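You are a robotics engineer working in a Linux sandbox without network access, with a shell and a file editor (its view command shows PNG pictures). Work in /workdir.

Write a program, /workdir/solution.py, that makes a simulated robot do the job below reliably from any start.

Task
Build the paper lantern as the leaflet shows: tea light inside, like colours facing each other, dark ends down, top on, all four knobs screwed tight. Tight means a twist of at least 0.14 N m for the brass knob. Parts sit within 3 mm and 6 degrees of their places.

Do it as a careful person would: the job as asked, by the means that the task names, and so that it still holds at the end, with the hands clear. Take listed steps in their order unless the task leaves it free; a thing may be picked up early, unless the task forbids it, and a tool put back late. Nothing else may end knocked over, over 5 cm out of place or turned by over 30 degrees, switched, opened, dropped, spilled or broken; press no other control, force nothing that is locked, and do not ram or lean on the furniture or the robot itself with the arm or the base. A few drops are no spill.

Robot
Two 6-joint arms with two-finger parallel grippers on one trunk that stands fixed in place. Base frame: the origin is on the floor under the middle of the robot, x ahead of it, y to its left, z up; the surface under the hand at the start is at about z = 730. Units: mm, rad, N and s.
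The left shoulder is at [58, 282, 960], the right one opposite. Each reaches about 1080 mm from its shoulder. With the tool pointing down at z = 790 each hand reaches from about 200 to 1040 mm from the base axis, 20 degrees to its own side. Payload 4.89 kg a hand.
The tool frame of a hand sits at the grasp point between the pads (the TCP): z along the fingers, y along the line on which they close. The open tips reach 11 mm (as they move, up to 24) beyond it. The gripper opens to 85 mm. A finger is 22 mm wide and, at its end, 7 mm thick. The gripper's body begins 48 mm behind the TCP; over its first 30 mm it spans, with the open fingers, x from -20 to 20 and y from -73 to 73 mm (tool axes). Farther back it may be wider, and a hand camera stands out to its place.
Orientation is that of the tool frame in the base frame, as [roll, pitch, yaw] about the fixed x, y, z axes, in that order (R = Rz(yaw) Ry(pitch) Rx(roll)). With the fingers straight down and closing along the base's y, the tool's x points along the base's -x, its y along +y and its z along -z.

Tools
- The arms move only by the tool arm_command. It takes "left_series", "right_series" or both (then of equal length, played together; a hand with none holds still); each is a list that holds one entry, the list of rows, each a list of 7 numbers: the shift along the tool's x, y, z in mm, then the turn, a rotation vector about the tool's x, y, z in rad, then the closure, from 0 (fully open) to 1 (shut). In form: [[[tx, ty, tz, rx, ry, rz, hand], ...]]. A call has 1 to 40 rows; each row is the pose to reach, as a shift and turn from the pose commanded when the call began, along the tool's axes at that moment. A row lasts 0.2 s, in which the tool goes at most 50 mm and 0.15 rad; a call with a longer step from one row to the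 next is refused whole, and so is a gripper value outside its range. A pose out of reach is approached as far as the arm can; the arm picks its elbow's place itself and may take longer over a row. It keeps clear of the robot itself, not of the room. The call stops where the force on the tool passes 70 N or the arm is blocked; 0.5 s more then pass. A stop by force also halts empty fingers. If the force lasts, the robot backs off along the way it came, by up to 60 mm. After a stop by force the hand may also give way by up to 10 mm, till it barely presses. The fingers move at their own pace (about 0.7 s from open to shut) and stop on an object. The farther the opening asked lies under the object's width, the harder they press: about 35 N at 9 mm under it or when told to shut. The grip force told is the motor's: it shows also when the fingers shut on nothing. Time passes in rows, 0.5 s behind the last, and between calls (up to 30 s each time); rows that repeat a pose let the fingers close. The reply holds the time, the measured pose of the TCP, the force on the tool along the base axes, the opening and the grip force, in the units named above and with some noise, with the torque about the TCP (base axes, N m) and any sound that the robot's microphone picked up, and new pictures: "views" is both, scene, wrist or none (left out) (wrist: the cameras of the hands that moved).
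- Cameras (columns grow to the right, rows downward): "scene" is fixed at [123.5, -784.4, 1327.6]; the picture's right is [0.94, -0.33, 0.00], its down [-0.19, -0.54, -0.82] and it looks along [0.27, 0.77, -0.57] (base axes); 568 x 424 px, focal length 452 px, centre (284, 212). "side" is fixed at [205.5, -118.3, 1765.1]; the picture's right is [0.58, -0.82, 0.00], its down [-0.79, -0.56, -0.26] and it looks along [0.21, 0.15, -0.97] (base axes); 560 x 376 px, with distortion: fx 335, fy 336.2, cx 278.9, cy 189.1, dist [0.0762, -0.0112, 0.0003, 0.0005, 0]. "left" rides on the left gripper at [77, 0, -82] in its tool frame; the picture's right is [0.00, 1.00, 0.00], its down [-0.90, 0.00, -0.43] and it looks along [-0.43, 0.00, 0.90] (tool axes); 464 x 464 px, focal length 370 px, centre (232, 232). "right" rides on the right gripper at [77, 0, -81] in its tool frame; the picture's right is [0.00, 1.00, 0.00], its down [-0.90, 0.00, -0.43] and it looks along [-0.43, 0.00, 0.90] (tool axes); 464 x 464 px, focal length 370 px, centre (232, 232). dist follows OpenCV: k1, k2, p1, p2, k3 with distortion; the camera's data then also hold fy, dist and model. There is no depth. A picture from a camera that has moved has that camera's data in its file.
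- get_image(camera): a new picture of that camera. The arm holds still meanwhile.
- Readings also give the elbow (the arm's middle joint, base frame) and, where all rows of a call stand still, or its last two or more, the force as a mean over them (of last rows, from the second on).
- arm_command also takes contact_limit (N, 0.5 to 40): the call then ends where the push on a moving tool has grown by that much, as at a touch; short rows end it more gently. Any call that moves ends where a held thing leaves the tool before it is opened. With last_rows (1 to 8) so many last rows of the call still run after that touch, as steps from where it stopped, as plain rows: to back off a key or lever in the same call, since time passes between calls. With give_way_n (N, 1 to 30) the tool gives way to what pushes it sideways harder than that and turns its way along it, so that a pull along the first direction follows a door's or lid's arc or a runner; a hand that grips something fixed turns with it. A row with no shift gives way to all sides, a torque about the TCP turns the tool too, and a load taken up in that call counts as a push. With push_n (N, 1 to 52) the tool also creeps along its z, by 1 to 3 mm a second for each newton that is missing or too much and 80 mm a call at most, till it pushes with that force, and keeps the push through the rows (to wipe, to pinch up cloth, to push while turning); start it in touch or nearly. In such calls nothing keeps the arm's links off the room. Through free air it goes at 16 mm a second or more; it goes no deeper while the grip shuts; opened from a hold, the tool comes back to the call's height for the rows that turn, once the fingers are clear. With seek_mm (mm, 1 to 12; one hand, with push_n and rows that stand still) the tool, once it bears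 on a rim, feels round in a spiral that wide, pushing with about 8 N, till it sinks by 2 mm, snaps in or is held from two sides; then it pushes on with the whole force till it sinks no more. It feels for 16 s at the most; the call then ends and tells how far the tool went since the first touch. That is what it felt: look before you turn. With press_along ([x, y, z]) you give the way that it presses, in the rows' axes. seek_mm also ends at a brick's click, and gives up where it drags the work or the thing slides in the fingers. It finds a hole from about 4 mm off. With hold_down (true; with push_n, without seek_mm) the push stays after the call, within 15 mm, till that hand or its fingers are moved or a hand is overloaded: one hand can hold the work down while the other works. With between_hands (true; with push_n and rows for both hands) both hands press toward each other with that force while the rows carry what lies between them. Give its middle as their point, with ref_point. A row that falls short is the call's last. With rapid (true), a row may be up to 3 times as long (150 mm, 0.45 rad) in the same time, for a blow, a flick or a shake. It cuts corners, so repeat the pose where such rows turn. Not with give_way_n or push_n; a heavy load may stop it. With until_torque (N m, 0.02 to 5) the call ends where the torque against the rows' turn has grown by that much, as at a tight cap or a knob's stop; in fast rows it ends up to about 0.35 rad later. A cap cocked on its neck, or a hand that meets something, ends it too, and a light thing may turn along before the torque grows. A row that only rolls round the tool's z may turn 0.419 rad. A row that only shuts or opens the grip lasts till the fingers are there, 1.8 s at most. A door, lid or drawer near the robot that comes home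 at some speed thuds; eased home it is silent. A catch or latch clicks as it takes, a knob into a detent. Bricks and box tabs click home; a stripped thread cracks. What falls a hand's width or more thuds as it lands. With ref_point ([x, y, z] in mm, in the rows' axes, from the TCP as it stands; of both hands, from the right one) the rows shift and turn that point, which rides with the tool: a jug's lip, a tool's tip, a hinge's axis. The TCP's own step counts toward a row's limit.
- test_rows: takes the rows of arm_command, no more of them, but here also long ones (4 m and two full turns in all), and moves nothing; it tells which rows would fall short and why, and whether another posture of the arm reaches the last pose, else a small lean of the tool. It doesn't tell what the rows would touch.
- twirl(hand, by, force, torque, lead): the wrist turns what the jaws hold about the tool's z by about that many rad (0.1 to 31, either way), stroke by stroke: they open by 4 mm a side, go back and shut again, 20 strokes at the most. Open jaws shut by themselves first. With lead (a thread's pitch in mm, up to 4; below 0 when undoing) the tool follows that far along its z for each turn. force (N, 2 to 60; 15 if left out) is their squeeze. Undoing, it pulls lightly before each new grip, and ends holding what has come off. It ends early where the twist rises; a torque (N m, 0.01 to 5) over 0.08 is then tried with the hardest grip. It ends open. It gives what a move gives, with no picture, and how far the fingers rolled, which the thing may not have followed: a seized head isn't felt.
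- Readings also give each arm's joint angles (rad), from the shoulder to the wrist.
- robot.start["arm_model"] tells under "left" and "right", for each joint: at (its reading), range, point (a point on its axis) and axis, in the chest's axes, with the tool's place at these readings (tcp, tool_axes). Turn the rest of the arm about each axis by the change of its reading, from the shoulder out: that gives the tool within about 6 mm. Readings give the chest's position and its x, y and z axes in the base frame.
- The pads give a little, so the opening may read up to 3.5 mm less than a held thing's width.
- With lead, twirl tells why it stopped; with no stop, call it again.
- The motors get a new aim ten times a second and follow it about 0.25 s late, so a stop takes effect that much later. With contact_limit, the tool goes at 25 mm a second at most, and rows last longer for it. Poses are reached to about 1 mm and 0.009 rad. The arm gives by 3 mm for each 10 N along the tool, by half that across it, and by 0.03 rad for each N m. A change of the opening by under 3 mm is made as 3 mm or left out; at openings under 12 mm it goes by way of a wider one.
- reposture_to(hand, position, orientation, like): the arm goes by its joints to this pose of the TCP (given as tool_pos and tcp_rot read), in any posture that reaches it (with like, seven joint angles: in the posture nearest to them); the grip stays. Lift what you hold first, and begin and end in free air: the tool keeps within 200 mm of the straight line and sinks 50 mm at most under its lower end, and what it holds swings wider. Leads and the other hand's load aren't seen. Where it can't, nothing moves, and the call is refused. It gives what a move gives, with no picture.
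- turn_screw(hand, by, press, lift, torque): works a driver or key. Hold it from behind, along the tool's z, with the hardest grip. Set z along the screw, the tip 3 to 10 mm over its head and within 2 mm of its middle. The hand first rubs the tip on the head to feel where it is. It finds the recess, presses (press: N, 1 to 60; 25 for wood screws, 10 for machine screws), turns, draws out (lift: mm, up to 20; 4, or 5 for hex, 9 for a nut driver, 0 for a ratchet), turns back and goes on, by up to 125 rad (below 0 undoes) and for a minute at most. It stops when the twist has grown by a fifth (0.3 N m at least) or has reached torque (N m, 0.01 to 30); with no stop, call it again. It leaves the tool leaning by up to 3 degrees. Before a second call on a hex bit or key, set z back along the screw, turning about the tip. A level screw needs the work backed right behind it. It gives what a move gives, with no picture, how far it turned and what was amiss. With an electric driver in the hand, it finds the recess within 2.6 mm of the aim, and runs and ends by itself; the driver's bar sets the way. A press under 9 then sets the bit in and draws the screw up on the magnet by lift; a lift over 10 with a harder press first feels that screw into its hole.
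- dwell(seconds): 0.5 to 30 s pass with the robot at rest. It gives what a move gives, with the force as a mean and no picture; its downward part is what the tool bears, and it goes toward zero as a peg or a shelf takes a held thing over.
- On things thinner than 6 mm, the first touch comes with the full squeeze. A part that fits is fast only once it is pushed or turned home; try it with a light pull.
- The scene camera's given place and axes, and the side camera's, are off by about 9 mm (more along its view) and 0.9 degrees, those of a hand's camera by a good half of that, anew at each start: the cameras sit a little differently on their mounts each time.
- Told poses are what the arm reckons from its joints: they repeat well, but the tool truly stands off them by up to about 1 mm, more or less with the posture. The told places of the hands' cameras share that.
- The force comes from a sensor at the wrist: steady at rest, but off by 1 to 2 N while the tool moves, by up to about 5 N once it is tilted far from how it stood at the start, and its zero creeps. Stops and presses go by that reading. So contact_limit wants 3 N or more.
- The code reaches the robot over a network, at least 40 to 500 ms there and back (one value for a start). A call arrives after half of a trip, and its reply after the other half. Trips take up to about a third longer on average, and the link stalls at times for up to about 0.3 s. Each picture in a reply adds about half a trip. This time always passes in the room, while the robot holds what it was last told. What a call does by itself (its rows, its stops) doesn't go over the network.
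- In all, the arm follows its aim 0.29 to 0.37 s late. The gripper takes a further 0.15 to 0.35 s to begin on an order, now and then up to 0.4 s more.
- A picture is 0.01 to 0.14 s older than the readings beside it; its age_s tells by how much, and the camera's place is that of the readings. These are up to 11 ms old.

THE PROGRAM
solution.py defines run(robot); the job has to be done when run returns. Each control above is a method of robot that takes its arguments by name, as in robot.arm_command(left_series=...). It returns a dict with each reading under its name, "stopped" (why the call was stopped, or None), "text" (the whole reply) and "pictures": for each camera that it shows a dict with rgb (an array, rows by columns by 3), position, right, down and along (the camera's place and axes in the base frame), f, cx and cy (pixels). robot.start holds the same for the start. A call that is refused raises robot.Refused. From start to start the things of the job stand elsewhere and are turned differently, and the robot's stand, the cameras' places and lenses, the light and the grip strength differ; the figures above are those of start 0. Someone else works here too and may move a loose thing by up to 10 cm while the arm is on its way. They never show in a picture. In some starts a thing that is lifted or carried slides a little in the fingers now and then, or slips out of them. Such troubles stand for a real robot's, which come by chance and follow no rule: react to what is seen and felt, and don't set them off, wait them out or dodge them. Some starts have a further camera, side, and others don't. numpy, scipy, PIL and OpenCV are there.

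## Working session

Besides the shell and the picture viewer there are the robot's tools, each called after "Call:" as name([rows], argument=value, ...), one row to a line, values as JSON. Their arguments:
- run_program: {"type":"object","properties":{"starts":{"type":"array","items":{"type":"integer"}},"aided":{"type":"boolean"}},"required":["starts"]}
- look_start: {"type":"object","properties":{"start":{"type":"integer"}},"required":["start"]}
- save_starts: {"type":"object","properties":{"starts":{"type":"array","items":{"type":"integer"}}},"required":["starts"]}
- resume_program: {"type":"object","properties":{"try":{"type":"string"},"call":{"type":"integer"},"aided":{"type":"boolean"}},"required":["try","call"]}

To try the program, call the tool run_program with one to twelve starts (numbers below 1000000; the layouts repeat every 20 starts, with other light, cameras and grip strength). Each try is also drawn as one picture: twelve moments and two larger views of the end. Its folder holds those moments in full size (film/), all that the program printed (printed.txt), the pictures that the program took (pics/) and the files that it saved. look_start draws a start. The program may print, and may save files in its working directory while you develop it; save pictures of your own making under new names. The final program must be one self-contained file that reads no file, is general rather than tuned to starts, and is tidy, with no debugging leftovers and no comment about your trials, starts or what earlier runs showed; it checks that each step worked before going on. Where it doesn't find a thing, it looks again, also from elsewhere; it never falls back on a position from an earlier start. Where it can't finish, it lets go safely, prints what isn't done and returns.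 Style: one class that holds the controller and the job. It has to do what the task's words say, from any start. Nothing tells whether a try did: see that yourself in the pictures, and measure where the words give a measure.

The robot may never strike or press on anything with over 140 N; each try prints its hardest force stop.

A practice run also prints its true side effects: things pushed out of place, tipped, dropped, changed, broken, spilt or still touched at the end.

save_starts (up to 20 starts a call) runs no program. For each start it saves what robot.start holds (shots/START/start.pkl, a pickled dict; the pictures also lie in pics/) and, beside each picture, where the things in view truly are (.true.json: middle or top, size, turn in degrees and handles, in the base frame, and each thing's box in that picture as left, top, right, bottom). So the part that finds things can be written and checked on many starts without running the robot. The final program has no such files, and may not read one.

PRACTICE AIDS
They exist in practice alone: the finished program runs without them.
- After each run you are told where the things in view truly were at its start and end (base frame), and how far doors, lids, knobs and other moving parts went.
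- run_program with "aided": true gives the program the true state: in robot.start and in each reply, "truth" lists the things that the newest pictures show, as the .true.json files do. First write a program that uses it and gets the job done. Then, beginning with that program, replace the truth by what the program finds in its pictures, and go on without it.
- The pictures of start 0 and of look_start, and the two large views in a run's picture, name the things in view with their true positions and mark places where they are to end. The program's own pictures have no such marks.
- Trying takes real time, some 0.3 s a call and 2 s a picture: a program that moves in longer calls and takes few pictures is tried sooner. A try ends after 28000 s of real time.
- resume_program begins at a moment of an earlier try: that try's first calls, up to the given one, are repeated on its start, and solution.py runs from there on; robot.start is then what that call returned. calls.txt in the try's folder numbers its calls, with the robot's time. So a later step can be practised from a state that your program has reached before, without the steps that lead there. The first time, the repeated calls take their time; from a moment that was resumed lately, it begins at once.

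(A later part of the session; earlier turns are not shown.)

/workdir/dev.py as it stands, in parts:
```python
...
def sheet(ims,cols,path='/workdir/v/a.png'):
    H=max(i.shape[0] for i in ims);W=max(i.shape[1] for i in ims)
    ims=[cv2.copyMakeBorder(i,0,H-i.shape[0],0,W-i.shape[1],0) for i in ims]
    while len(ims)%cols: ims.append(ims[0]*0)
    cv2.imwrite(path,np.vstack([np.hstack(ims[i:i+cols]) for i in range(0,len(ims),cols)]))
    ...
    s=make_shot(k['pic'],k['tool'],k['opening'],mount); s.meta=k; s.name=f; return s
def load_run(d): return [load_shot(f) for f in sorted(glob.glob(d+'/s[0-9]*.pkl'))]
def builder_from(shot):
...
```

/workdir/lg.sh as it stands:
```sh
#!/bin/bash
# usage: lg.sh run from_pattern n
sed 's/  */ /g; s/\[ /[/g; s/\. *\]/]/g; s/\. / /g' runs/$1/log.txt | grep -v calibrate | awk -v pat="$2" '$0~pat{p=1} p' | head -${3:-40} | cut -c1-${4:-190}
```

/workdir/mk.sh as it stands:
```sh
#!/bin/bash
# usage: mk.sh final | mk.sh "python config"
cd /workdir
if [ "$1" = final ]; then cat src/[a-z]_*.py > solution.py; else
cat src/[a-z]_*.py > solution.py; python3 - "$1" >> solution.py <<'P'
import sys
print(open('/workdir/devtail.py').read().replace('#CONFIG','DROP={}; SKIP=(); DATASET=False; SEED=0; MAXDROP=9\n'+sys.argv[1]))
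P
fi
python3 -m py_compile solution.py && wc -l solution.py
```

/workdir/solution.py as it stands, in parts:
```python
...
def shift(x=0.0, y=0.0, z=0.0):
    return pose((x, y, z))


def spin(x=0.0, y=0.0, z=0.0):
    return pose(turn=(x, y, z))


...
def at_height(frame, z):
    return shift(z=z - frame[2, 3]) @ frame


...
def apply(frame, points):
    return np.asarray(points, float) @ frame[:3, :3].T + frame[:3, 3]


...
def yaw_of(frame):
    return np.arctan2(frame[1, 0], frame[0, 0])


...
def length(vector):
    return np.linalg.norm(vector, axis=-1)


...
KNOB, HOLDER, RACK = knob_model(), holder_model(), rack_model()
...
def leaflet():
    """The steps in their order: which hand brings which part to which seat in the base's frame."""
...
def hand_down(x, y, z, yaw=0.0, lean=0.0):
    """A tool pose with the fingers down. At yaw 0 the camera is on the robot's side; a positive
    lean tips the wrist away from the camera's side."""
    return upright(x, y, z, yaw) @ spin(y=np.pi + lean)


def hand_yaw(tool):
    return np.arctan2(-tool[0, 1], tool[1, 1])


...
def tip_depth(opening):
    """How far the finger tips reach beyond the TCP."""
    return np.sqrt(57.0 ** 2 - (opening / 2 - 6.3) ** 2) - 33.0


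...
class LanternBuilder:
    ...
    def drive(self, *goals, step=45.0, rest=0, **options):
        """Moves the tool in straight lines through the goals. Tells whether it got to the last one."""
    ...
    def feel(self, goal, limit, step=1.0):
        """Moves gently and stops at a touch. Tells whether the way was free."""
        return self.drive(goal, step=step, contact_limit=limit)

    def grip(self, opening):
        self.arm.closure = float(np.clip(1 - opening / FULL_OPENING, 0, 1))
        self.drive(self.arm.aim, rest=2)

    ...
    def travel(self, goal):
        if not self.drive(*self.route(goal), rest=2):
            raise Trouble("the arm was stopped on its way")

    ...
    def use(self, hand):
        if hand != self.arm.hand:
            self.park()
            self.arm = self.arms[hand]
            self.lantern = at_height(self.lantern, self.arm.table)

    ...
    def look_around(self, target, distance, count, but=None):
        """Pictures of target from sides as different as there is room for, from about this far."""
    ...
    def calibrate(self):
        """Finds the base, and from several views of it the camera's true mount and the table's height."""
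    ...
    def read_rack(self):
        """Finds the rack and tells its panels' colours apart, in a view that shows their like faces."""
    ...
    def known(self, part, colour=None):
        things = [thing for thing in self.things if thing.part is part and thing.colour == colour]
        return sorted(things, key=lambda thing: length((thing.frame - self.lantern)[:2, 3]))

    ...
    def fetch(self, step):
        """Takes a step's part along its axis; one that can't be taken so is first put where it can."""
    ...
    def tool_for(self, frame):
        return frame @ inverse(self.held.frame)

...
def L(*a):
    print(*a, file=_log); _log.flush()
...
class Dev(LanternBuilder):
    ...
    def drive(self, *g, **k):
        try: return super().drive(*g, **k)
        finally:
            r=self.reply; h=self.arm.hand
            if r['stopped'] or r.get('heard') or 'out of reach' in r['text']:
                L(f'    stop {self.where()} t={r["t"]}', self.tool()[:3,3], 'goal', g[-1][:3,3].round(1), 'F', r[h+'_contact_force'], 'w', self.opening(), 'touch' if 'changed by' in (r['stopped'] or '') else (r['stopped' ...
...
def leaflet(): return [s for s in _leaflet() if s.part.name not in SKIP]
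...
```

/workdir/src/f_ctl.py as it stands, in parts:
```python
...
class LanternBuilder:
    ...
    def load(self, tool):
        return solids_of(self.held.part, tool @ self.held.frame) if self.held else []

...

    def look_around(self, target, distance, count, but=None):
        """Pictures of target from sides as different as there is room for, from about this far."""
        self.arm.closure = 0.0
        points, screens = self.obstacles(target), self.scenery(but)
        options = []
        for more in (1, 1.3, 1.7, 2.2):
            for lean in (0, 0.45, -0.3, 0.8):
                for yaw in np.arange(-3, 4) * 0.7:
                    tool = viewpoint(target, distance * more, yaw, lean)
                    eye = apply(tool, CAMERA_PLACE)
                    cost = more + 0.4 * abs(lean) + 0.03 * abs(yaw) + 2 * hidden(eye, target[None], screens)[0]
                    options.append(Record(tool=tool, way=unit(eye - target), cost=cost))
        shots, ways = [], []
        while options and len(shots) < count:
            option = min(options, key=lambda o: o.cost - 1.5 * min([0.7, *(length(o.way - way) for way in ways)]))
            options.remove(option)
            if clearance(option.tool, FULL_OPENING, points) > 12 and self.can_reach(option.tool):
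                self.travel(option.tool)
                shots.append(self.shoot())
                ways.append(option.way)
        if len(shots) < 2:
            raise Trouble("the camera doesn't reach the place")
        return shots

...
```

Call:
run_program(starts=[0,1,2,3,5,6,7,8], aided=true)

```text
start 0: the program ran to its end; ended at 1157 s after 668 calls; force stops 0; side effects: none; picture: runs/021_start0/film.png
truly, at the start (base frame, mm): lantern base middle [368.0, -22.0, 802.0], turned -113.0 degrees; battery tea light middle [396.0, -275.0, 756.0], turned -93.0 degrees; grooved post middle [465.0, -203.0, 793.0], turned -93.0 degrees; grooved post middle [462.0, -253.0, 793.0], turned -93.0 degrees; grooved post middle [460.0, -303.0, 793.0], turned -93.0 degrees; grooved post middle [457.0, -353.0, 793.0], turned -93.0 degrees; orange paper panel middle [316.0, 176.0, 790.0], turned -87.0 degrees; pink paper panel middle [361.0, 178.0, 790.0], turned -87.0 degrees; orange paper panel middle [406.0, 180.0, 790.0], turned -87.0 degrees; pink paper panel middle [451.0, 182.0, 790.0], turned -87.0 degrees; lantern top middle [546.0, 3.0, 753.0], turned -92.0 degrees; brass knob middle [338.0, -197.0, 749.0], turned -93.0 degrees; brass knob middle [545.0, -250.0, 741.0], turned 116.0 degrees; brass knob middle [239.0, -392.0, 741.0], turned -152.0 degrees; brass knob middle [225.0, -326.0, 741.0], turned 133.0 degrees; post holder middle [399.0, -275.0, 749.0], turned -93.0 degrees
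truly, at the end (base frame, mm): lantern base middle [368.0, -22.0, 802.0], turned -113.0 degrees; battery tea light middle [389.0, -275.0, 756.0], turned -93.0 degrees; grooved post middle [434.0, 4.0, 802.0], turned 157.0 degrees; grooved post middle [395.0, -87.0, 802.0], turned 157.0 degrees; grooved post middle [342.0, 43.0, 802.0], turned 160.0 degrees; grooved post middle [303.0, -49.0, 802.0], turned -114.0 degrees; orange paper panel middle [464.0, 60.0, 747.0], turned 46.0 degrees; pink paper panel middle [388.0, 23.0, 804.0], turned -23.0 degrees; orange paper panel middle [347.0, 73.0, 779.0], turned -9.0 degrees; pink paper panel middle [510.0, 184.0, 750.0], turned -88.0 degrees; lantern top middle [549.0, 3.0, 753.0], turned -93.0 degrees; brass knob middle [510.0, -207.0, 740.0], turned -157.0 degrees; brass knob middle [397.0, -315.0, 748.0], turned -129.0 degrees; brass knob middle [239.0, -392.0, 741.0], turned -152.0 degrees; brass knob middle [225.0, -326.0, 741.0], turned 133.0 degrees; orange t-shirt middle [601.0, 553.0, 766.0], its own corners (two of the hem, then the upper outer ends) [[605.0, 474.0, 735.0], [597.0, 546.0, 735.0], [699.0, 602.0, 735.0], [524.0, 498.0, 735.0]], the middle of its top edge [624.0, 637.0, 739.0], 21% lying open
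there is no way to take the knob; trying again
there is no way to take the knob; trying again
there is no way to take the knob; trying again
there is no way to take the knob; trying again
there is no way to take the knob; trying again
there is no way to take the knob; trying again
there is no way to take the knob; trying again
there is no way to take the knob; giving up
Not done: knob, knob

start 1: the program ran to its end; ended at 1153 s after 620 calls; force stops 0; side effects: none; picture: runs/021_start1/film.png
truly, at the start (base frame, mm): lantern base middle [435.0, -3.0, 802.0], turned -92.0 degrees; battery tea light middle [431.0, -233.0, 756.0], turned -89.0 degrees; grooved post middle [495.0, -157.0, 793.0], turned -89.0 degrees; grooved post middle [496.0, -207.0, 793.0], turned -89.0 degrees; grooved post middle [496.0, -257.0, 793.0], turned -89.0 degrees; grooved post middle [497.0, -307.0, 793.0], turned -89.0 degrees; orange paper panel middle [379.0, 227.0, 790.0], turned -91.0 degrees; pink paper panel middle [424.0, 226.0, 790.0], turned -91.0 degrees; orange paper panel middle [469.0, 225.0, 790.0], turned -91.0 degrees; pink paper panel middle [514.0, 224.0, 790.0], turned -91.0 degrees; lantern top middle [602.0, 61.0, 753.0], turned -90.0 degrees; brass knob middle [368.0, -159.0, 749.0], turned -89.0 degrees; brass knob middle [389.0, -396.0, 741.0], turned -53.0 degrees; brass knob middle [298.0, -231.0, 741.0], turned 128.0 degrees; brass knob middle [491.0, -396.0, 741.0], turned 92.0 degrees; lantern leaflet middle [790.0, 11.0, 863.0], turned -91.0 degrees
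truly, at the end (base frame, mm): lantern base middle [435.0, -3.0, 802.0], turned -92.0 degrees; battery tea light middle [431.0, -233.0, 756.0], turned -89.0 degrees; grooved post middle [486.0, 46.0, 802.0], turned -2.0 degrees; grooved post middle [483.0, -54.0, 802.0], turned -1.0 degrees; grooved post middle [387.0, 48.0, 802.0], turned -2.0 degrees; grooved post middle [384.0, -51.0, 802.0], turned -92.0 degrees; orange paper panel middle [299.0, 61.0, 731.0], turned 124.0 degrees; pink paper panel middle [436.0, 48.0, 804.0], turned 179.0 degrees; orange paper panel middle [498.0, 224.0, 810.0], turned -91.0 degrees; pink paper panel middle [518.0, 225.0, 790.0], turned -91.0 degrees; lantern top middle [602.0, 61.0, 753.0], turned -90.0 degrees; brass knob middle [368.0, -159.0, 749.0], turned -89.0 degrees; brass knob middle [389.0, -396.0, 741.0], turned -53.0 degrees; brass knob middle [298.0, -231.0, 741.0], turned 128.0 degrees; brass knob middle [491.0, -396.0, 741.0], turned 92.0 degrees; orange t-shirt middle [651.0, 603.0, 766.0], its own corners (two of the hem, then the upper outer ends) [[655.0, 524.0, 735.0], [647.0, 596.0, 735.0], [749.0, 652.0, 735.0], [574.0, 548.0, 735.0]], the middle of its top edge [674.0, 687.0, 739.0], 21% lying open
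no panel was found; trying again
no panel was found; trying again
the fingers met something on the way to the panel; trying again
no panel was found; trying again
no panel was found; trying again
no panel was found; trying again
no panel was found; trying again
the fingers met something on the way to the panel; giving up
Not done: panel, top, knob, knob, knob, knob

start 2: the program ran to its end; ended at 908 s after 541 calls; force stops 0; side effects: lantern knob0 on the floor; picture: runs/021_start2/film.png
truly, at the start (base frame, mm): lantern base middle [428.0, -4.0, 802.0], turned -105.0 degrees; battery tea light middle [437.0, -230.0, 756.0], turned -90.0 degrees; grooved post middle [502.0, -155.0, 793.0], turned -90.0 degrees; grooved post middle [502.0, -205.0, 793.0], turned -90.0 degrees; grooved post middle [502.0, -255.0, 793.0], turned -90.0 degrees; grooved post middle [502.0, -305.0, 793.0], turned -90.0 degrees; orange paper panel middle [376.0, 270.0, 790.0], turned -98.0 degrees; pink paper panel middle [420.0, 264.0, 790.0], turned -98.0 degrees; orange paper panel middle [465.0, 257.0, 790.0], turned -98.0 degrees; pink paper panel middle [509.0, 251.0, 790.0], turned -98.0 degrees; lantern top middle [617.0, 79.0, 753.0], turned -96.0 degrees; brass knob middle [375.0, -155.0, 749.0], turned -90.0 degrees; brass knob middle [304.0, -273.0, 741.0], turned 97.0 degrees; brass knob middle [576.0, -240.0, 741.0], turned 60.0 degrees; brass knob middle [357.0, -383.0, 741.0], turned -13.0 degrees; orange t-shirt middle [651.0, 603.0, 766.0], its own corners (two of the hem, then the upper outer ends) [[655.0, 524.0, 735.0], [647.0, 596.0, 735.0], [749.0, 652.0, 735.0], [574.0, 548.0, 735.0]], the middle of its top edge [674.0, 687.0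, 739.0], 21% lying open
truly, at the end (base frame, mm): lantern base middle [428.0, -4.0, 802.0], turned -105.0 degrees; battery tea light middle [509.0, -284.0, 756.0], turned -89.0 degrees; grooved post middle [489.0, 32.0, 802.0], turned -15.0 degrees; grooved post middle [464.0, -65.0, 802.0], turned -15.0 degrees; grooved post middle [392.0, 57.0, 802.0], turned -15.0 degrees; grooved post middle [367.0, -40.0, 802.0], turned -105.0 degrees; orange paper panel middle [374.0, 261.0, 803.0], turned -98.0 degrees; pink paper panel middle [457.0, 111.0, 744.0], turned -135.0 degrees; orange paper panel middle [476.0, -17.0, 804.0], turned 75.0 degrees; pink paper panel middle [499.0, 113.0, 742.0], turned -150.0 degrees; lantern top middle [428.0, -4.0, 880.0], turned 76.0 degrees; brass knob middle [175.0, -233.0, 11.0], turned -30.0 degrees; brass knob middle [498.0, -237.0, 748.0], turned 87.0 degrees; brass knob middle [575.0, -241.0, 741.0], turned 59.0 degrees; brass knob middle [357.0, -383.0, 741.0], turned -13.0 degrees; panel holder middle [444.0, 260.0, 748.0], turned -98.0 degrees
The lantern is built.

start 3: the program ran to its end; ended at 1127 s after 549 calls; force stops 0; side effects: none; picture: runs/021_start3/film.png
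truly, at the start (base frame, mm): lantern base middle [469.0, -65.0, 802.0], turned -101.0 degrees; battery tea light middle [487.0, -330.0, 756.0], turned -90.0 degrees; grooved post middle [552.0, -255.0, 793.0], turned -90.0 degrees; grooved post middle [552.0, -305.0, 793.0], turned -90.0 degrees; grooved post middle [552.0, -355.0, 793.0], turned -90.0 degrees; grooved post middle [552.0, -405.0, 793.0], turned -90.0 degrees; orange paper panel middle [420.0, 165.0, 790.0], turned -106.0 degrees; pink paper panel middle [464.0, 152.0, 790.0], turned -106.0 degrees; orange paper panel middle [507.0, 140.0, 790.0], turned -106.0 degrees; pink paper panel middle [550.0, 127.0, 790.0], turned -106.0 degrees; lantern top middle [665.0, -29.0, 753.0], turned -88.0 degrees; brass knob middle [425.0, -255.0, 749.0], turned -90.0 degrees; brass knob middle [638.0, -359.0, 741.0], turned 1.0 degrees; brass knob middle [352.0, -455.0, 741.0], turned -54.0 degrees; brass knob middle [419.0, -513.0, 741.0], turned 166.0 degrees; panel holder middle [485.0, 146.0, 748.0], turned -106.0 degrees
truly, at the end (base frame, mm): lantern base middle [469.0, -64.0, 802.0], turned -101.0 degrees; battery tea light middle [484.0, -328.0, 756.0], turned -92.0 degrees; grooved post middle [528.0, -25.0, 802.0], turned -10.0 degrees; grooved post middle [508.0, -123.0, 802.0], turned 169.0 degrees; grooved post middle [430.0, -6.0, 802.0], turned -11.0 degrees; grooved post middle [411.0, -104.0, 802.0], turned -101.0 degrees; orange paper panel middle [421.0, -55.0, 804.0], turned 79.0 degrees; pink paper panel middle [467.0, 159.0, 800.0], turned -106.0 degrees; orange paper panel middle [606.0, -176.0, 731.0], turned -2.0 degrees; pink paper panel middle [479.0, -16.0, 804.0], turned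 169.0 degrees; lantern top middle [470.0, -64.0, 880.0], turned -101.0 degrees; brass knob middle [541.0, -335.0, 748.0], turned -99.0 degrees; brass knob middle [519.0, -334.0, 750.0], turned 148.0 degrees; brass knob middle [352.0, -454.0, 741.0], turned -52.0 degrees; brass knob middle [430.0, -6.0, 876.0], turned 14.0 degrees; post holder middle [490.0, -330.0, 749.0], turned -90.0 degrees
the knob is no longer where it was; trying again
The lantern is built.

start 5: the program ran to its end; ended at 1001 s after 582 calls; force stops 0; side effects: none; picture: runs/021_start5/film.png
truly, at the start (base frame, mm): lantern base middle [519.0, -44.0, 802.0], turned -66.0 degrees; battery tea light middle [537.0, -280.0, 756.0], turned -90.0 degrees; grooved post middle [602.0, -205.0, 793.0], turned -90.0 degrees; grooved post middle [602.0, -255.0, 793.0], turned -90.0 degrees; grooved post middle [602.0, -305.0, 793.0], turned -90.0 degrees; grooved post middle [602.0, -355.0, 793.0], turned -90.0 degrees; orange paper panel middle [465.0, 178.0, 790.0], turned -89.0 degrees; pink paper panel middle [510.0, 179.0, 790.0], turned -89.0 degrees; orange paper panel middle [555.0, 180.0, 790.0], turned -89.0 degrees; pink paper panel middle [600.0, 181.0, 790.0], turned -89.0 degrees; lantern top middle [700.0, 1.0, 753.0], turned -90.0 degrees; brass knob middle [475.0, -205.0, 749.0], turned -90.0 degrees; brass knob middle [677.0, -316.0, 741.0], turned 102.0 degrees; brass knob middle [435.0, -430.0, 741.0], turned 84.0 degrees; brass knob middle [387.0, -383.0, 740.0], turned -79.0 degrees; panel holder middle [533.0, 180.0, 748.0], turned -89.0 degrees
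truly, at the end (base frame, mm): lantern base middle [519.0, -44.0, 802.0], turned -66.0 degrees; battery tea light middle [536.0, -280.0, 756.0], turned -90.0 degrees; grooved post middle [545.0, 21.0, 802.0], turned -156.0 degrees; grooved post middle [585.0, -70.0, 802.0], turned -156.0 degrees; grooved post middle [452.0, -19.0, 802.0], turned 24.0 degrees; grooved post middle [492.0, -110.0, 802.0], turned -66.0 degrees; orange paper panel middle [404.0, 78.0, 737.0], turned -30.0 degrees; pink paper panel middle [488.0, 51.0, 755.0], turned 36.0 degrees; orange paper panel middle [589.0, 182.0, 813.0], turned -89.0 degrees; pink paper panel middle [604.0, 181.0, 790.0], turned -89.0 degrees; lantern top middle [700.0, 1.0, 753.0], turned -90.0 degrees; brass knob middle [475.0, -205.0, 749.0], turned -90.0 degrees; brass knob middle [677.0, -316.0, 741.0], turned 102.0 degrees; brass knob middle [435.0, -430.0, 741.0], turned 84.0 degrees; brass knob middle [387.0, -383.0, 740.0], turned -79.0 degrees; post holder middle [539.0, -280.0, 749.0], turned -90.0 degrees
the fingers met something on the way to the panel; trying again
no panel was found; trying again
no panel was found; trying again
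the fingers met something on the way to the panel; trying again
no panel was found; trying again
the fingers met something on the way to the panel; trying again
no panel was found; trying again
no panel was found; giving up
Not done: panel, top, knob, knob, knob, knob

start 6: the program ran to its end; ended at 901 s after 595 calls; force stops 0; side effects: none; picture: runs/021_start6/film.png
truly, at the start (base frame, mm): lantern base middle [383.0, -64.0, 802.0], turned -96.0 degrees; battery tea light middle [387.0, -330.0, 756.0], turned -90.0 degrees; grooved post middle [452.0, -255.0, 793.0], turned -90.0 degrees; grooved post middle [452.0, -305.0, 793.0], turned -90.0 degrees; grooved post middle [452.0, -355.0, 793.0], turned -90.0 degrees; grooved post middle [452.0, -405.0, 793.0], turned -90.0 degrees; orange paper panel middle [335.0, 167.0, 790.0], turned -114.0 degrees; pink paper panel middle [376.0, 149.0, 790.0], turned -114.0 degrees; orange paper panel middle [417.0, 131.0, 790.0], turned -114.0 degrees; pink paper panel middle [459.0, 112.0, 790.0], turned -114.0 degrees; lantern top middle [562.0, -44.0, 753.0], turned -91.0 degrees; brass knob middle [325.0, -255.0, 749.0], turned -90.0 degrees; brass knob middle [594.0, -307.0, 741.0], turned 156.0 degrees; brass knob middle [424.0, -487.0, 741.0], turned -42.0 degrees; brass knob middle [250.0, -387.0, 741.0], turned -27.0 degrees; post holder middle [390.0, -330.0, 749.0], turned -90.0 degrees
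truly, at the end (base frame, mm): lantern base middle [383.0, -64.0, 802.0], turned -96.0 degrees; battery tea light middle [387.0, -330.0, 756.0], turned -90.0 degrees; grooved post middle [438.0, -19.0, 802.0], turned 174.0 degrees; grooved post middle [428.0, -119.0, 802.0], turned 174.0 degrees; grooved post middle [338.0, -10.0, 802.0], turned 174.0 degrees; grooved post middle [329.0, -109.0, 802.0], turned -96.0 degrees; orange paper panel middle [273.0, 24.0, 742.0], turned 66.0 degrees; pink paper panel middle [388.0, -14.0, 804.0], turned 175.0 degrees; orange paper panel middle [443.0, 119.0, 809.0], turned -114.0 degrees; pink paper panel middle [462.0, 111.0, 790.0], turned -114.0 degrees; lantern top middle [562.0, -44.0, 753.0], turned -91.0 degrees; brass knob middle [325.0, -255.0, 749.0], turned -90.0 degrees; brass knob middle [594.0, -307.0, 741.0], turned 156.0 degrees; brass knob middle [424.0, -487.0, 741.0], turned -42.0 degrees; brass knob middle [250.0, -387.0, 741.0], turned -27.0 degrees; orange t-shirt middle [600.0, 503.0, 766.0], its own corners (two of the hem, then the upper outer ends) [[605.0, 424.0, 735.0], [597.0, 496.0, 735.0], [699.0, 553.0, 735.0], [524.0, 448.0, 735.0]], the middle of its top edge [623.0, 587.0, 739.0], 21% lying open
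no panel was found; trying again
no panel was found; trying again
no panel was found; trying again
the fingers met something on the way to the panel; trying again
no panel was found; trying again
no panel was found; trying again
no panel was found; trying again
no panel was found; giving up
Not done: panel, top, knob, knob, knob, knob

start 7: the program ran to its end; ended at 1280 s after 608 calls; force stops 0; side effects: none; picture: runs/021_start7/film.png
truly, at the start (base frame, mm): lantern base middle [519.0, 1.0, 802.0], turned -60.0 degrees; battery tea light middle [537.0, -230.0, 756.0], turned -90.0 degrees; grooved post middle [602.0, -155.0, 793.0], turned -90.0 degrees; grooved post middle [602.0, -205.0, 793.0], turned -90.0 degrees; grooved post middle [602.0, -255.0, 793.0], turned -90.0 degrees; grooved post middle [602.0, -305.0, 793.0], turned -90.0 degrees; orange paper panel middle [467.0, 216.0, 790.0], turned -72.0 degrees; pink paper panel middle [510.0, 230.0, 790.0], turned -72.0 degrees; orange paper panel middle [553.0, 244.0, 790.0], turned -72.0 degrees; pink paper panel middle [596.0, 258.0, 790.0], turned -72.0 degrees; lantern top middle [700.0, 50.0, 753.0], turned -90.0 degrees; brass knob middle [475.0, -155.0, 749.0], turned -90.0 degrees; brass knob middle [445.0, -381.0, 741.0], turned -163.0 degrees; brass knob middle [389.0, -253.0, 741.0], turned 96.0 degrees; brass knob middle [770.0, -211.0, 741.0], turned 29.0 degrees; panel holder middle [531.0, 237.0, 748.0], turned -72.0 degrees
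truly, at the end (base frame, mm): lantern base middle [519.0, 1.0, 802.0], turned -60.0 degrees; battery tea light middle [536.0, -230.0, 756.0], turned -89.0 degrees; grooved post middle [538.0, 69.0, 802.0], turned -61.0 degrees; grooved post middle [588.0, -17.0, 802.0], turned -60.0 degrees; grooved post middle [451.0, 20.0, 802.0], turned -60.0 degrees; grooved post middle [501.0, -67.0, 802.0], turned -151.0 degrees; orange paper panel middle [563.0, 26.0, 804.0], turned -59.0 degrees; pink paper panel middle [528.0, 122.0, 761.0], turned 18.0 degrees; orange paper panel middle [477.0, -24.0, 804.0], turned -60.0 degrees; pink paper panel middle [545.0, -43.0, 804.0], turned 30.0 degrees; lantern top middle [520.0, 1.0, 880.0], turned 120.0 degrees; brass knob middle [536.0, -194.0, 748.0], turned 146.0 degrees; brass knob middle [445.0, -381.0, 741.0], turned -163.0 degrees; brass knob middle [588.0, -17.0, 876.0], turned -37.0 degrees; brass knob middle [765.0, -212.0, 741.0], turned 28.0 degrees; panel holder middle [530.0, 236.0, 748.0], turned -72.0 degrees
the top is no longer where it was; trying again
The lantern is built.

start 8: the program ran to its end; ended at 1110 s after 597 calls; force stops 0; side effects: none; picture: runs/021_start8/film.png
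truly, at the start (base frame, mm): lantern base middle [433.0, 32.0, 802.0], turned -99.0 degrees; battery tea light middle [437.0, -230.0, 756.0], turned -90.0 degrees; grooved post middle [502.0, -155.0, 793.0], turned -90.0 degrees; grooved post middle [502.0, -205.0, 793.0], turned -90.0 degrees; grooved post middle [502.0, -255.0, 793.0], turned -90.0 degrees; grooved post middle [502.0, -305.0, 793.0], turned -90.0 degrees; orange paper panel middle [366.0, 256.0, 790.0], turned -99.0 degrees; pink paper panel middle [410.0, 249.0, 790.0], turned -99.0 degrees; orange paper panel middle [455.0, 242.0, 790.0], turned -99.0 degrees; pink paper panel middle [499.0, 235.0, 790.0], turned -99.0 degrees; lantern top middle [600.0, 50.0, 753.0], turned -90.0 degrees; brass knob middle [375.0, -155.0, 749.0], turned -90.0 degrees; brass knob middle [582.0, -260.0, 741.0], turned -118.0 degrees; brass knob middle [298.0, -242.0, 741.0], turned -119.0 degrees; brass knob middle [280.0, -344.0, 741.0], turned 98.0 degrees; post holder middle [440.0, -230.0, 749.0], turned -90.0 degrees
truly, at the end (base frame, mm): lantern base middle [433.0, 32.0, 802.0], turned -99.0 degrees; battery tea light middle [437.0, -230.0, 756.0], turned -90.0 degrees; grooved post middle [490.0, 74.0, 802.0], turned -9.0 degrees; grooved post middle [475.0, -24.0, 802.0], turned 171.0 degrees; grooved post middle [391.0, 89.0, 802.0], turned 171.0 degrees; grooved post middle [376.0, -9.0, 802.0], turned -99.0 degrees; orange paper panel middle [392.0, 251.0, 812.0], turned -99.0 degrees; pink paper panel middle [411.0, 249.0, 790.0], turned -99.0 degrees; orange paper panel middle [439.0, 132.0, 763.0], turned 160.0 degrees; pink paper panel middle [462.0, 131.0, 769.0], turned 170.0 degrees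; lantern top middle [600.0, 50.0, 753.0], turned -90.0 degrees; brass knob middle [375.0, -155.0, 749.0], turned -90.0 degrees; brass knob middle [582.0, -260.0, 741.0], turned -118.0 degrees; brass knob middle [298.0, -242.0, 741.0], turned -119.0 degrees; brass knob middle [280.0, -344.0, 741.0], turned 98.0 degrees; orange t-shirt middle [651.0, 603.0, 766.0], its own corners (two of the hem, then the upper outer ends) [[655.0, 524.0, 735.0], [647.0, 596.0, 735.0], [749.0, 652.0, 735.0], [574.0, 548.0, 735.0]], the middle of its top edge [674.0, 687.0, 739.0], 21% lying open
the panel is no longer where it was; trying again
no panel was found; trying again
no panel was found; trying again
no panel was found; trying again
no panel was found; trying again
no panel was found; trying again
no panel was found; trying again
no panel was found; giving up
Not done: panel, top, knob, knob, knob, knob
```

```bash
cd /workdir && for s in 0 1 2 3 5 6 7 8; do echo "== $s"; ./lg.sh 021_start$s STEP 2000 260 | grep -E "^DROP|force drop" | sed 's/\.0\b//g' | cut -c1-230 | grep DROP; done
```

```text
== 0
DROP panel enter/line_up/travel tool [397 27 991] base [368 -23] [([475, 47, 746], 83, 29)]
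DROP panel enter/line_up/travel tool [336 68 991] base [369 -23] [([475, 47, 746], 84, 29), ([347, 73, 779], 21, -8)]
DROP panel enter/line_up/travel tool [452 180 949] base [369 -23] [([475, 47, 746], 84, 29), ([347, 73, 779], 21, -8), ([510, 184, 750], 112, -88)]
DROP top enter/line_up/travel tool [547 3 898] base [369 -23] [([549, 3, 753], 0, -93)]
DROP knob enter/line_up/travel tool [398 -275 903] base [369 -23] [([510, -207, 740], 86, -157)]
DROP knob enter/line_up/travel tool [409 -187 936] base [369 -23] [([510, -207, 740], 86, -157), ([409, -237, 748], 86, 21)]
== 1
DROP panel enter/line_up/travel tool [474 197 991] base [436 -3] [([495, 224, 809], 31, -91)]
DROP panel enter/line_up/travel tool [370 123 990] base [435 -2] [([299, 61, 731], 90, 124), ([495, 224, 809], 31, -91)]
== 2
DROP panel enter/line_up/travel tool [466 121 991] base [428 -4] [([507, 111, 742], 83, -150)]
DROP panel enter/line_up/travel tool [376 270 990] base [428 -4] [([374, 261, 803], 15, -98), ([507, 111, 742], 83, -150)]
DROP panel enter/line_up/travel tool [414 68 992] base [428 -4] [([374, 261, 803], 15, -98), ([465, 106, 744], 81, -137), ([507, 111, 742], 80, -150)]
DROP knob fetch/pick tool [375 -155 801] base [428 -4] [([387, -92, 740], 86, -12)]
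DROP knob fetch/travel tool [474 -233 825] base [428 -4] [([387, -92, 740], 86, -12)]
DROP knob fetch/set_down/travel tool [427 -249 945] base [428 -4] []
DROP knob enter/line_up/travel tool [415 -138 951] base [428 -4] [([498, -237, 748], 86, 87)]
== 3
DROP panel enter/line_up/travel tool [545 -79 990] base [470 -65] [([606, -176, 731], 90, -2)]
DROP panel enter/line_up/travel tool [462 104 990] base [469 -64] [([467, 159, 800], 11, -106), ([606, -176, 731], 90, -2)]
DROP knob enter/line_up/travel tool [498 -292 936] base [469 -64] [([536, -335, 748], 86, -97)]
DROP knob enter/line_up/travel tool [490 -330 935] base [469 -64] [([541, -335, 748], 86, -99), ([519, -334, 750], 158, 148)]
DROP knob fetch/travel tool [398 -413 825] base [470 -65] [([541, -335, 748], 86, -99), ([519, -334, 750], 158, 148)]
== 5
DROP panel enter/line_up/travel tool [566 115 992] base [519 -44] [([584, 182, 812], 29, -89)]
DROP panel enter/line_up/travel tool [487 27 991] base [519 -44] [([487, 51, 755], 63, 33), ([584, 182, 812], 30, -89)]
DROP panel enter/line_up/travel tool [452 -33 991] base [519 -44] [([404, 78, 737], 90, -30), ([488, 51, 755], 62, 35), ([584, 182, 811], 30, -89)]
== 6
DROP post slide_home tool [439 -19 916] base [384 -64] []
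DROP panel enter/line_up/travel tool [420 121 991] base [384 -64] [([441, 120, 809], 31, -114)]
DROP panel enter/line_up/travel tool [312 -16 990] base [383 -64] [([273, 24, 742], 102, 66), ([441, 120, 809], 31, -114)]
== 7
DROP panel enter/enter_grooves/lower tool [565 22 961] base [519 0] []
DROP panel enter/line_up/travel tool [487 101 990] base [519 0] [([528, 122, 761], 55, 18)]
DROP knob enter/line_up/travel tool [541 -230 877] base [520 1] [([594, -221, 748], 86, -82)]
DROP knob fetch/travel tool [656 -221 825] base [519 0] [([594, -221, 748], 86, -82)]
DROP knob fetch/set_down/travel tool [541 -189 826] base [519 0] [([536, -194, 748], 86, 146)]
== 8
DROP panel enter/line_up/travel tool [482 131 991] base [433 33] [([440, 131, 764], 58, 164)]
DROP panel enter/line_up/travel tool [445 109 990] base [433 33] [([439, 132, 763], 62, 161), ([462, 131, 769], 55, 170)]
DROP panel enter/line_up/travel tool [366 256 991] base [433 33] [([392, 251, 812], 30, -99), ([439, 132, 763], 62, 160), ([462, 131, 769], 55, 170)]
```

```bash
cd /workdir && cat > h5.py <<'E'
from dev import *
import sys
ims=[]
for d in sorted(glob.glob(sys.argv[1])):
    prev=None;k0=0
    for f in sorted(glob.glob(d+'/s[0-9]*.pkl')):
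        k=pickle.load(open(f,'rb'))
        if k['tag']=='look_around' and k['step'][0]==sys.argv[2]:
            k0+=1
            if k0%4==1:
                im=np.asarray(k['pic']['rgb'])[:,:,::-1].copy()
                im=cv2.resize(im,(330,330),interpolation=cv2.INTER_AREA)
                cv2.putText(im,d[-7:]+' '+f[-7:-4],(5,15),0,0.5,(255,255,255),1); ims.append(im)
print(len(ims)); sheet(ims,6)
E
python3 h5.py 'runs/021*' panel
```

```text
20
```

View /workdir/v/a.png

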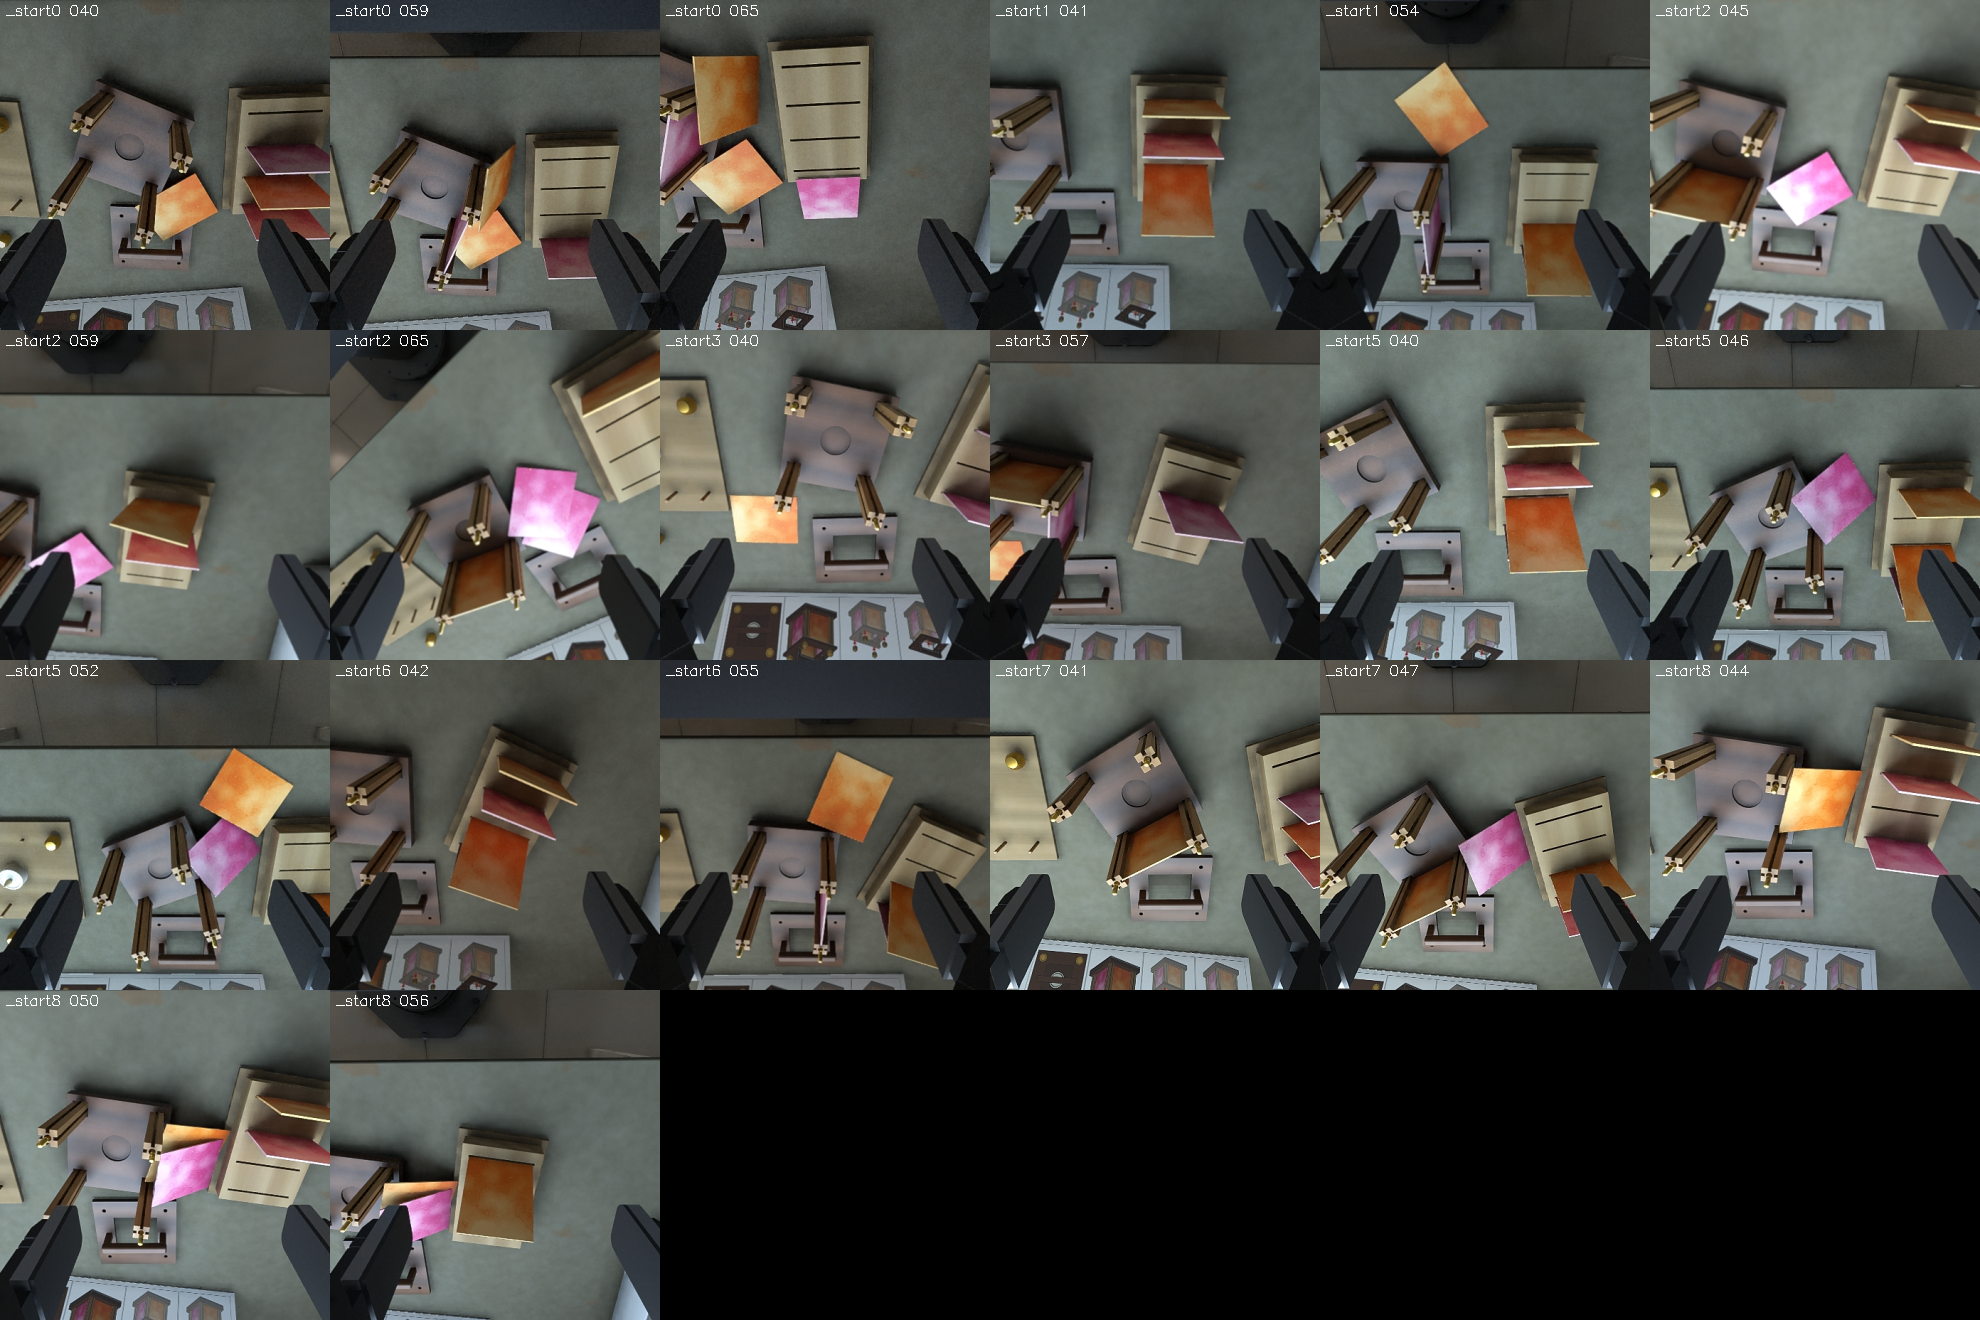

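```bash
cd /workdir && cat > x1.py <<'E'
def flat_truth(b, near):
    t=[x for x in b.robot.get_image(camera='scene').get('truth') or [] if 'paper panel' in x['name']]
    t=min(t,key=lambda x:length(np.array(x['centre'])-near))
    return t
def run(robot):
    b=Dev(robot); b.use('left'); b.calibrate(); b.read_rack()
    step=leaflet()[5]; b.fetch(step)
    rack=b.known(RACK)[0].frame
    wall=rack@shift(-64.8,0,0)@spin(z=np.pi)   # x points away from the wall
    foot=wall@shift(30,0,0)@spin(z=-np.pi/2)@spin(x=-0.45)
    L('foot',foot)
    b.travel(b.tool_for(shift(z=20)@foot)); b.feel(b.tool_for(shift(z=-3)@foot),3)
    b.held=None; b.grip(60); b.drive(b.arm.aim@shift(z=-80),rest=4)
    near=apply(wall,(80,0,0)); t=flat_truth(b,near); L('laid',t['centre'],t['tilt'],t['yaw'],'wall',wall[:3,3],yaw_of(wall),'table',b.arm.table)
    c=t['centre']
    for force,opening in ((2,50),(4,50),(4,0)):
        b.arm.closure=1-opening/85
        tool=hand_down(c[0],c[1],b.arm.table+2.3+tip_depth(opening),0)
        b.travel(shift(z=15)@tool); b.feel(shift(z=-5)@tool,3); L('touch',b.tool()[:3,3]-tool[:3,3],b.reply['left_contact_force'])
        a=b.arm.aim
        b.drive(shift(0,40,0)@a@spin(z=0.8),step=10,push_n=force); L(b.reply['text'][:400])
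        L('tool',b.tool()[:3,3]-tool[:3,3],hand_yaw(b.tool()))
        b.arm.aim=b.tool(); b.drive(shift(z=25)@b.arm.aim,rest=2)
        t=flat_truth(b,near); L('dragged',force,opening,t['centre'],t['tilt'],t['yaw'])
        b.feel(shift(z=-30)@b.arm.aim,3,step=3)
        b.drive(at_height(a,b.arm.aim[2,3]),step=10,push_n=force)
        b.arm.aim=b.tool(); b.drive(shift(z=25)@b.arm.aim,rest=2)
        t=flat_truth(b,near); L('back',t['centre'],t['tilt'],t['yaw']); c=t['centre']
    b.look_around(np.array(c),250,2)
E
./mk.sh "" && cat x1.py >> solution.py
```

```text
1550 solution.py
```

Call:
run_program(starts=[1], aided=true)

```text
start 1: the program ran to its end; ended at 144 s after 77 calls; force stops 0; side effects: none; picture: runs/022_start1/film.png
truly, at the start (base frame, mm): lantern base middle [435.0, -3.0, 802.0], turned -92.0 degrees; battery tea light middle [431.0, -233.0, 756.0], turned -89.0 degrees; grooved post middle [495.0, -157.0, 793.0], turned -89.0 degrees; grooved post middle [496.0, -207.0, 793.0], turned -89.0 degrees; grooved post middle [496.0, -257.0, 793.0], turned -89.0 degrees; grooved post middle [497.0, -307.0, 793.0], turned -89.0 degrees; orange paper panel middle [379.0, 227.0, 790.0], turned -91.0 degrees; pink paper panel middle [424.0, 226.0, 790.0], turned -91.0 degrees; orange paper panel middle [469.0, 225.0, 790.0], turned -91.0 degrees; pink paper panel middle [514.0, 224.0, 790.0], turned -91.0 degrees; lantern top middle [602.0, 61.0, 753.0], turned -90.0 degrees; brass knob middle [368.0, -159.0, 749.0], turned -89.0 degrees; brass knob middle [389.0, -396.0, 741.0], turned -53.0 degrees; brass knob middle [298.0, -231.0, 741.0], turned 128.0 degrees; brass knob middle [491.0, -396.0, 741.0], turned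 92.0 degrees; lantern leaflet middle [790.0, 11.0, 863.0], turned -91.0 degrees
truly, at the end (base frame, mm): lantern base middle [435.0, -3.0, 802.0], turned -92.0 degrees; battery tea light middle [431.0, -233.0, 756.0], turned -89.0 degrees; grooved post middle [495.0, -157.0, 793.0], turned -89.0 degrees; grooved post middle [496.0, -207.0, 793.0], turned -89.0 degrees; grooved post middle [496.0, -257.0, 793.0], turned -89.0 degrees; grooved post middle [497.0, -307.0, 793.0], turned -89.0 degrees; orange paper panel middle [379.0, 227.0, 790.0], turned -91.0 degrees; pink paper panel middle [424.0, 226.0, 790.0], turned -91.0 degrees; orange paper panel middle [471.0, 364.0, 731.0], turned -179.0 degrees; pink paper panel middle [514.0, 224.0, 790.0], turned -91.0 degrees; lantern top middle [602.0, 61.0, 753.0], turned -90.0 degrees; brass knob middle [368.0, -159.0, 749.0], turned -89.0 degrees; brass knob middle [389.0, -396.0, 741.0], turned -53.0 degrees; brass knob middle [298.0, -231.0, 741.0], turned 128.0 degrees; brass knob middle [491.0, -396.0, 741.0], turned 92.0 degrees; panel holder middle [447.0, 225.0, 748.0], turned -91.0 degrees
```

```bash
cd /workdir && ./lg.sh 022_start1 foot 60 420; tail -12 runs/022_start1/calls.txt | cut -c1-150
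```

```text
foot [[1 0.01 0.01 447.8 ]
 [-0.01 0.9 0.43 320.37]
 [0 -0.43 0.9 729.75]
 [0 0 0 1]]
 stop t=77.8 [449.1 361.1 814.8] goal [448.5 361.1 811.2] F [0.8, 0.7, 2.1] w 2.0 touch 
laid [450.0, 364.0, 731.0] 90 179.0 wall [447.41 290.38 729.75] 1.5578549115556248 table 729.298235624862
 stop t=90.4 [450.2 363.7 752.5] goal [450 364 747.4] F [0.0, -0.2, 1.2] w 50.2 touch 
touch [0.2 -0.3 0.06] [0.0, -0.2, 1.2]
t: 92.5
left_tool_pos: [450.4, 404.1, 752.7]
left_tcp_rot: [-3.138, 0.004, 2.337]
left_contact_force: [-0.1, -0.5, 0.7]
left_torque: [0.12, 0.0, 0.03]
left_grip_width: 50.2
left_grasp_force: 0.1
left_joint angles: [-0.312, 0.319, 0.0, 2.473, 2.791, 1.566, -1.117]
left_elbow: [189.0, 454.1, 1362.9]
right_tool_pos: [480.2, -449.6, 1079.8]
right_tcp_rot: [3.141, 0.0, -3.141]
right_contact_force: [0.4
tool [0.4 40.1 0.26] -0.8046070242276576
dragged 2 50 [451.0, 381.0, 731.0] 90 170.0
 stop t=97.2 [449.9 403.6 752.4] goal [450.2 403.9 747.6] F [0.1, -0.4, 1.1] w 50.2 touch 
back [459.0, 363.0, 731.0] 90 179.0
 stop t=107.6 [458.9 362.8 752.5] goal [459 363 747.4] F [0.2, 0.0, 1.4] w 50.2 touch 
touch [-0.1 -0.2 0.06] [0.2, 0.0, 1.4]
t: 109.7
left_tool_pos: [459.1, 403.5, 752.3]
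left_tcp_rot: [-3.14, 0.005, 2.338]
left_contact_force: [-0.6, -1.2, 3.5]
left_torque: [0.09, 0.05, 0.02]
left_grip_width: 50.2
left_grasp_force: 0.2
left_joint angles: [-0.304, 0.333, 0.0, 2.452, 2.786, 1.566, -1.107]
left_elbow: [195.0, 455.0, 1362.0]
right_tool_pos: [480.2, -449.7, 1079.8]
right_tcp_rot: [3.141, 0.0, -3.141]
right_contact_force: [0.
tool [0.1 40.5 -0.14] -0.8036006168312947
dragged 4 50 [462.0, 385.0, 731.0] 90 167.0
 stop t=114.6 [459.4 403.7 752.5] goal [459 403.5 747] F [0.7, -0.1, 1.3] w 50.2 touch 
back [467.0, 363.0, 731.0] 90 -180.0
 stop t=124.8 [467 363.3 755.5] goal [467 363 750.2] F [0.2, 0.2, 0.7] w 0.0 touch 
touch [0 0.3 0.25] [0.2, 0.2, 0.7]
t: 126.9
left_tool_pos: [467.4, 403.0, 755.4]
left_tcp_rot: [-3.14, 0.002, 2.342]
left_contact_force: [0.5, -0.7, 2.9]
left_torque: [0.1, -0.02, 0.03]
left_grip_width: 0.0
left_grasp_force: 34.4
left_joint angles: [-0.295, 0.335, 0.0, 2.426, 2.759, 1.569, -1.094]
left_elbow: [196.0, 453.9, 1360.9]
right_tool_pos: [480.2, -449.6, 1079.8]
right_tcp_rot: [3.141, 0.0, -3.141]
right_contact_force: [-0.
tool [0.4 40 0.15] -0.7995958388975425
dragged 4 0 [469.0, 386.0, 731.0] 90 175.0
 stop t=131.6 [467.5 403.2 755.2] goal [467.3 403.1 750.2] F [0.1, -0.2, 1.1] w 0.0 touch 
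back [471.0, 364.0, 731.0] 90 -179.0
66 128.4 s arm_command
67 128.6 s get_image
68 131.6 s arm_command
69 133.7 s arm_command
70 135.1 s arm_command
71 135.4 s get_image
72 135.8 s test_rows
73 138.3 s arm_command
74 138.6 s get_image
75 139.0 s test_rows
76 143.9 s arm_command
77 144.1 s get_image
```

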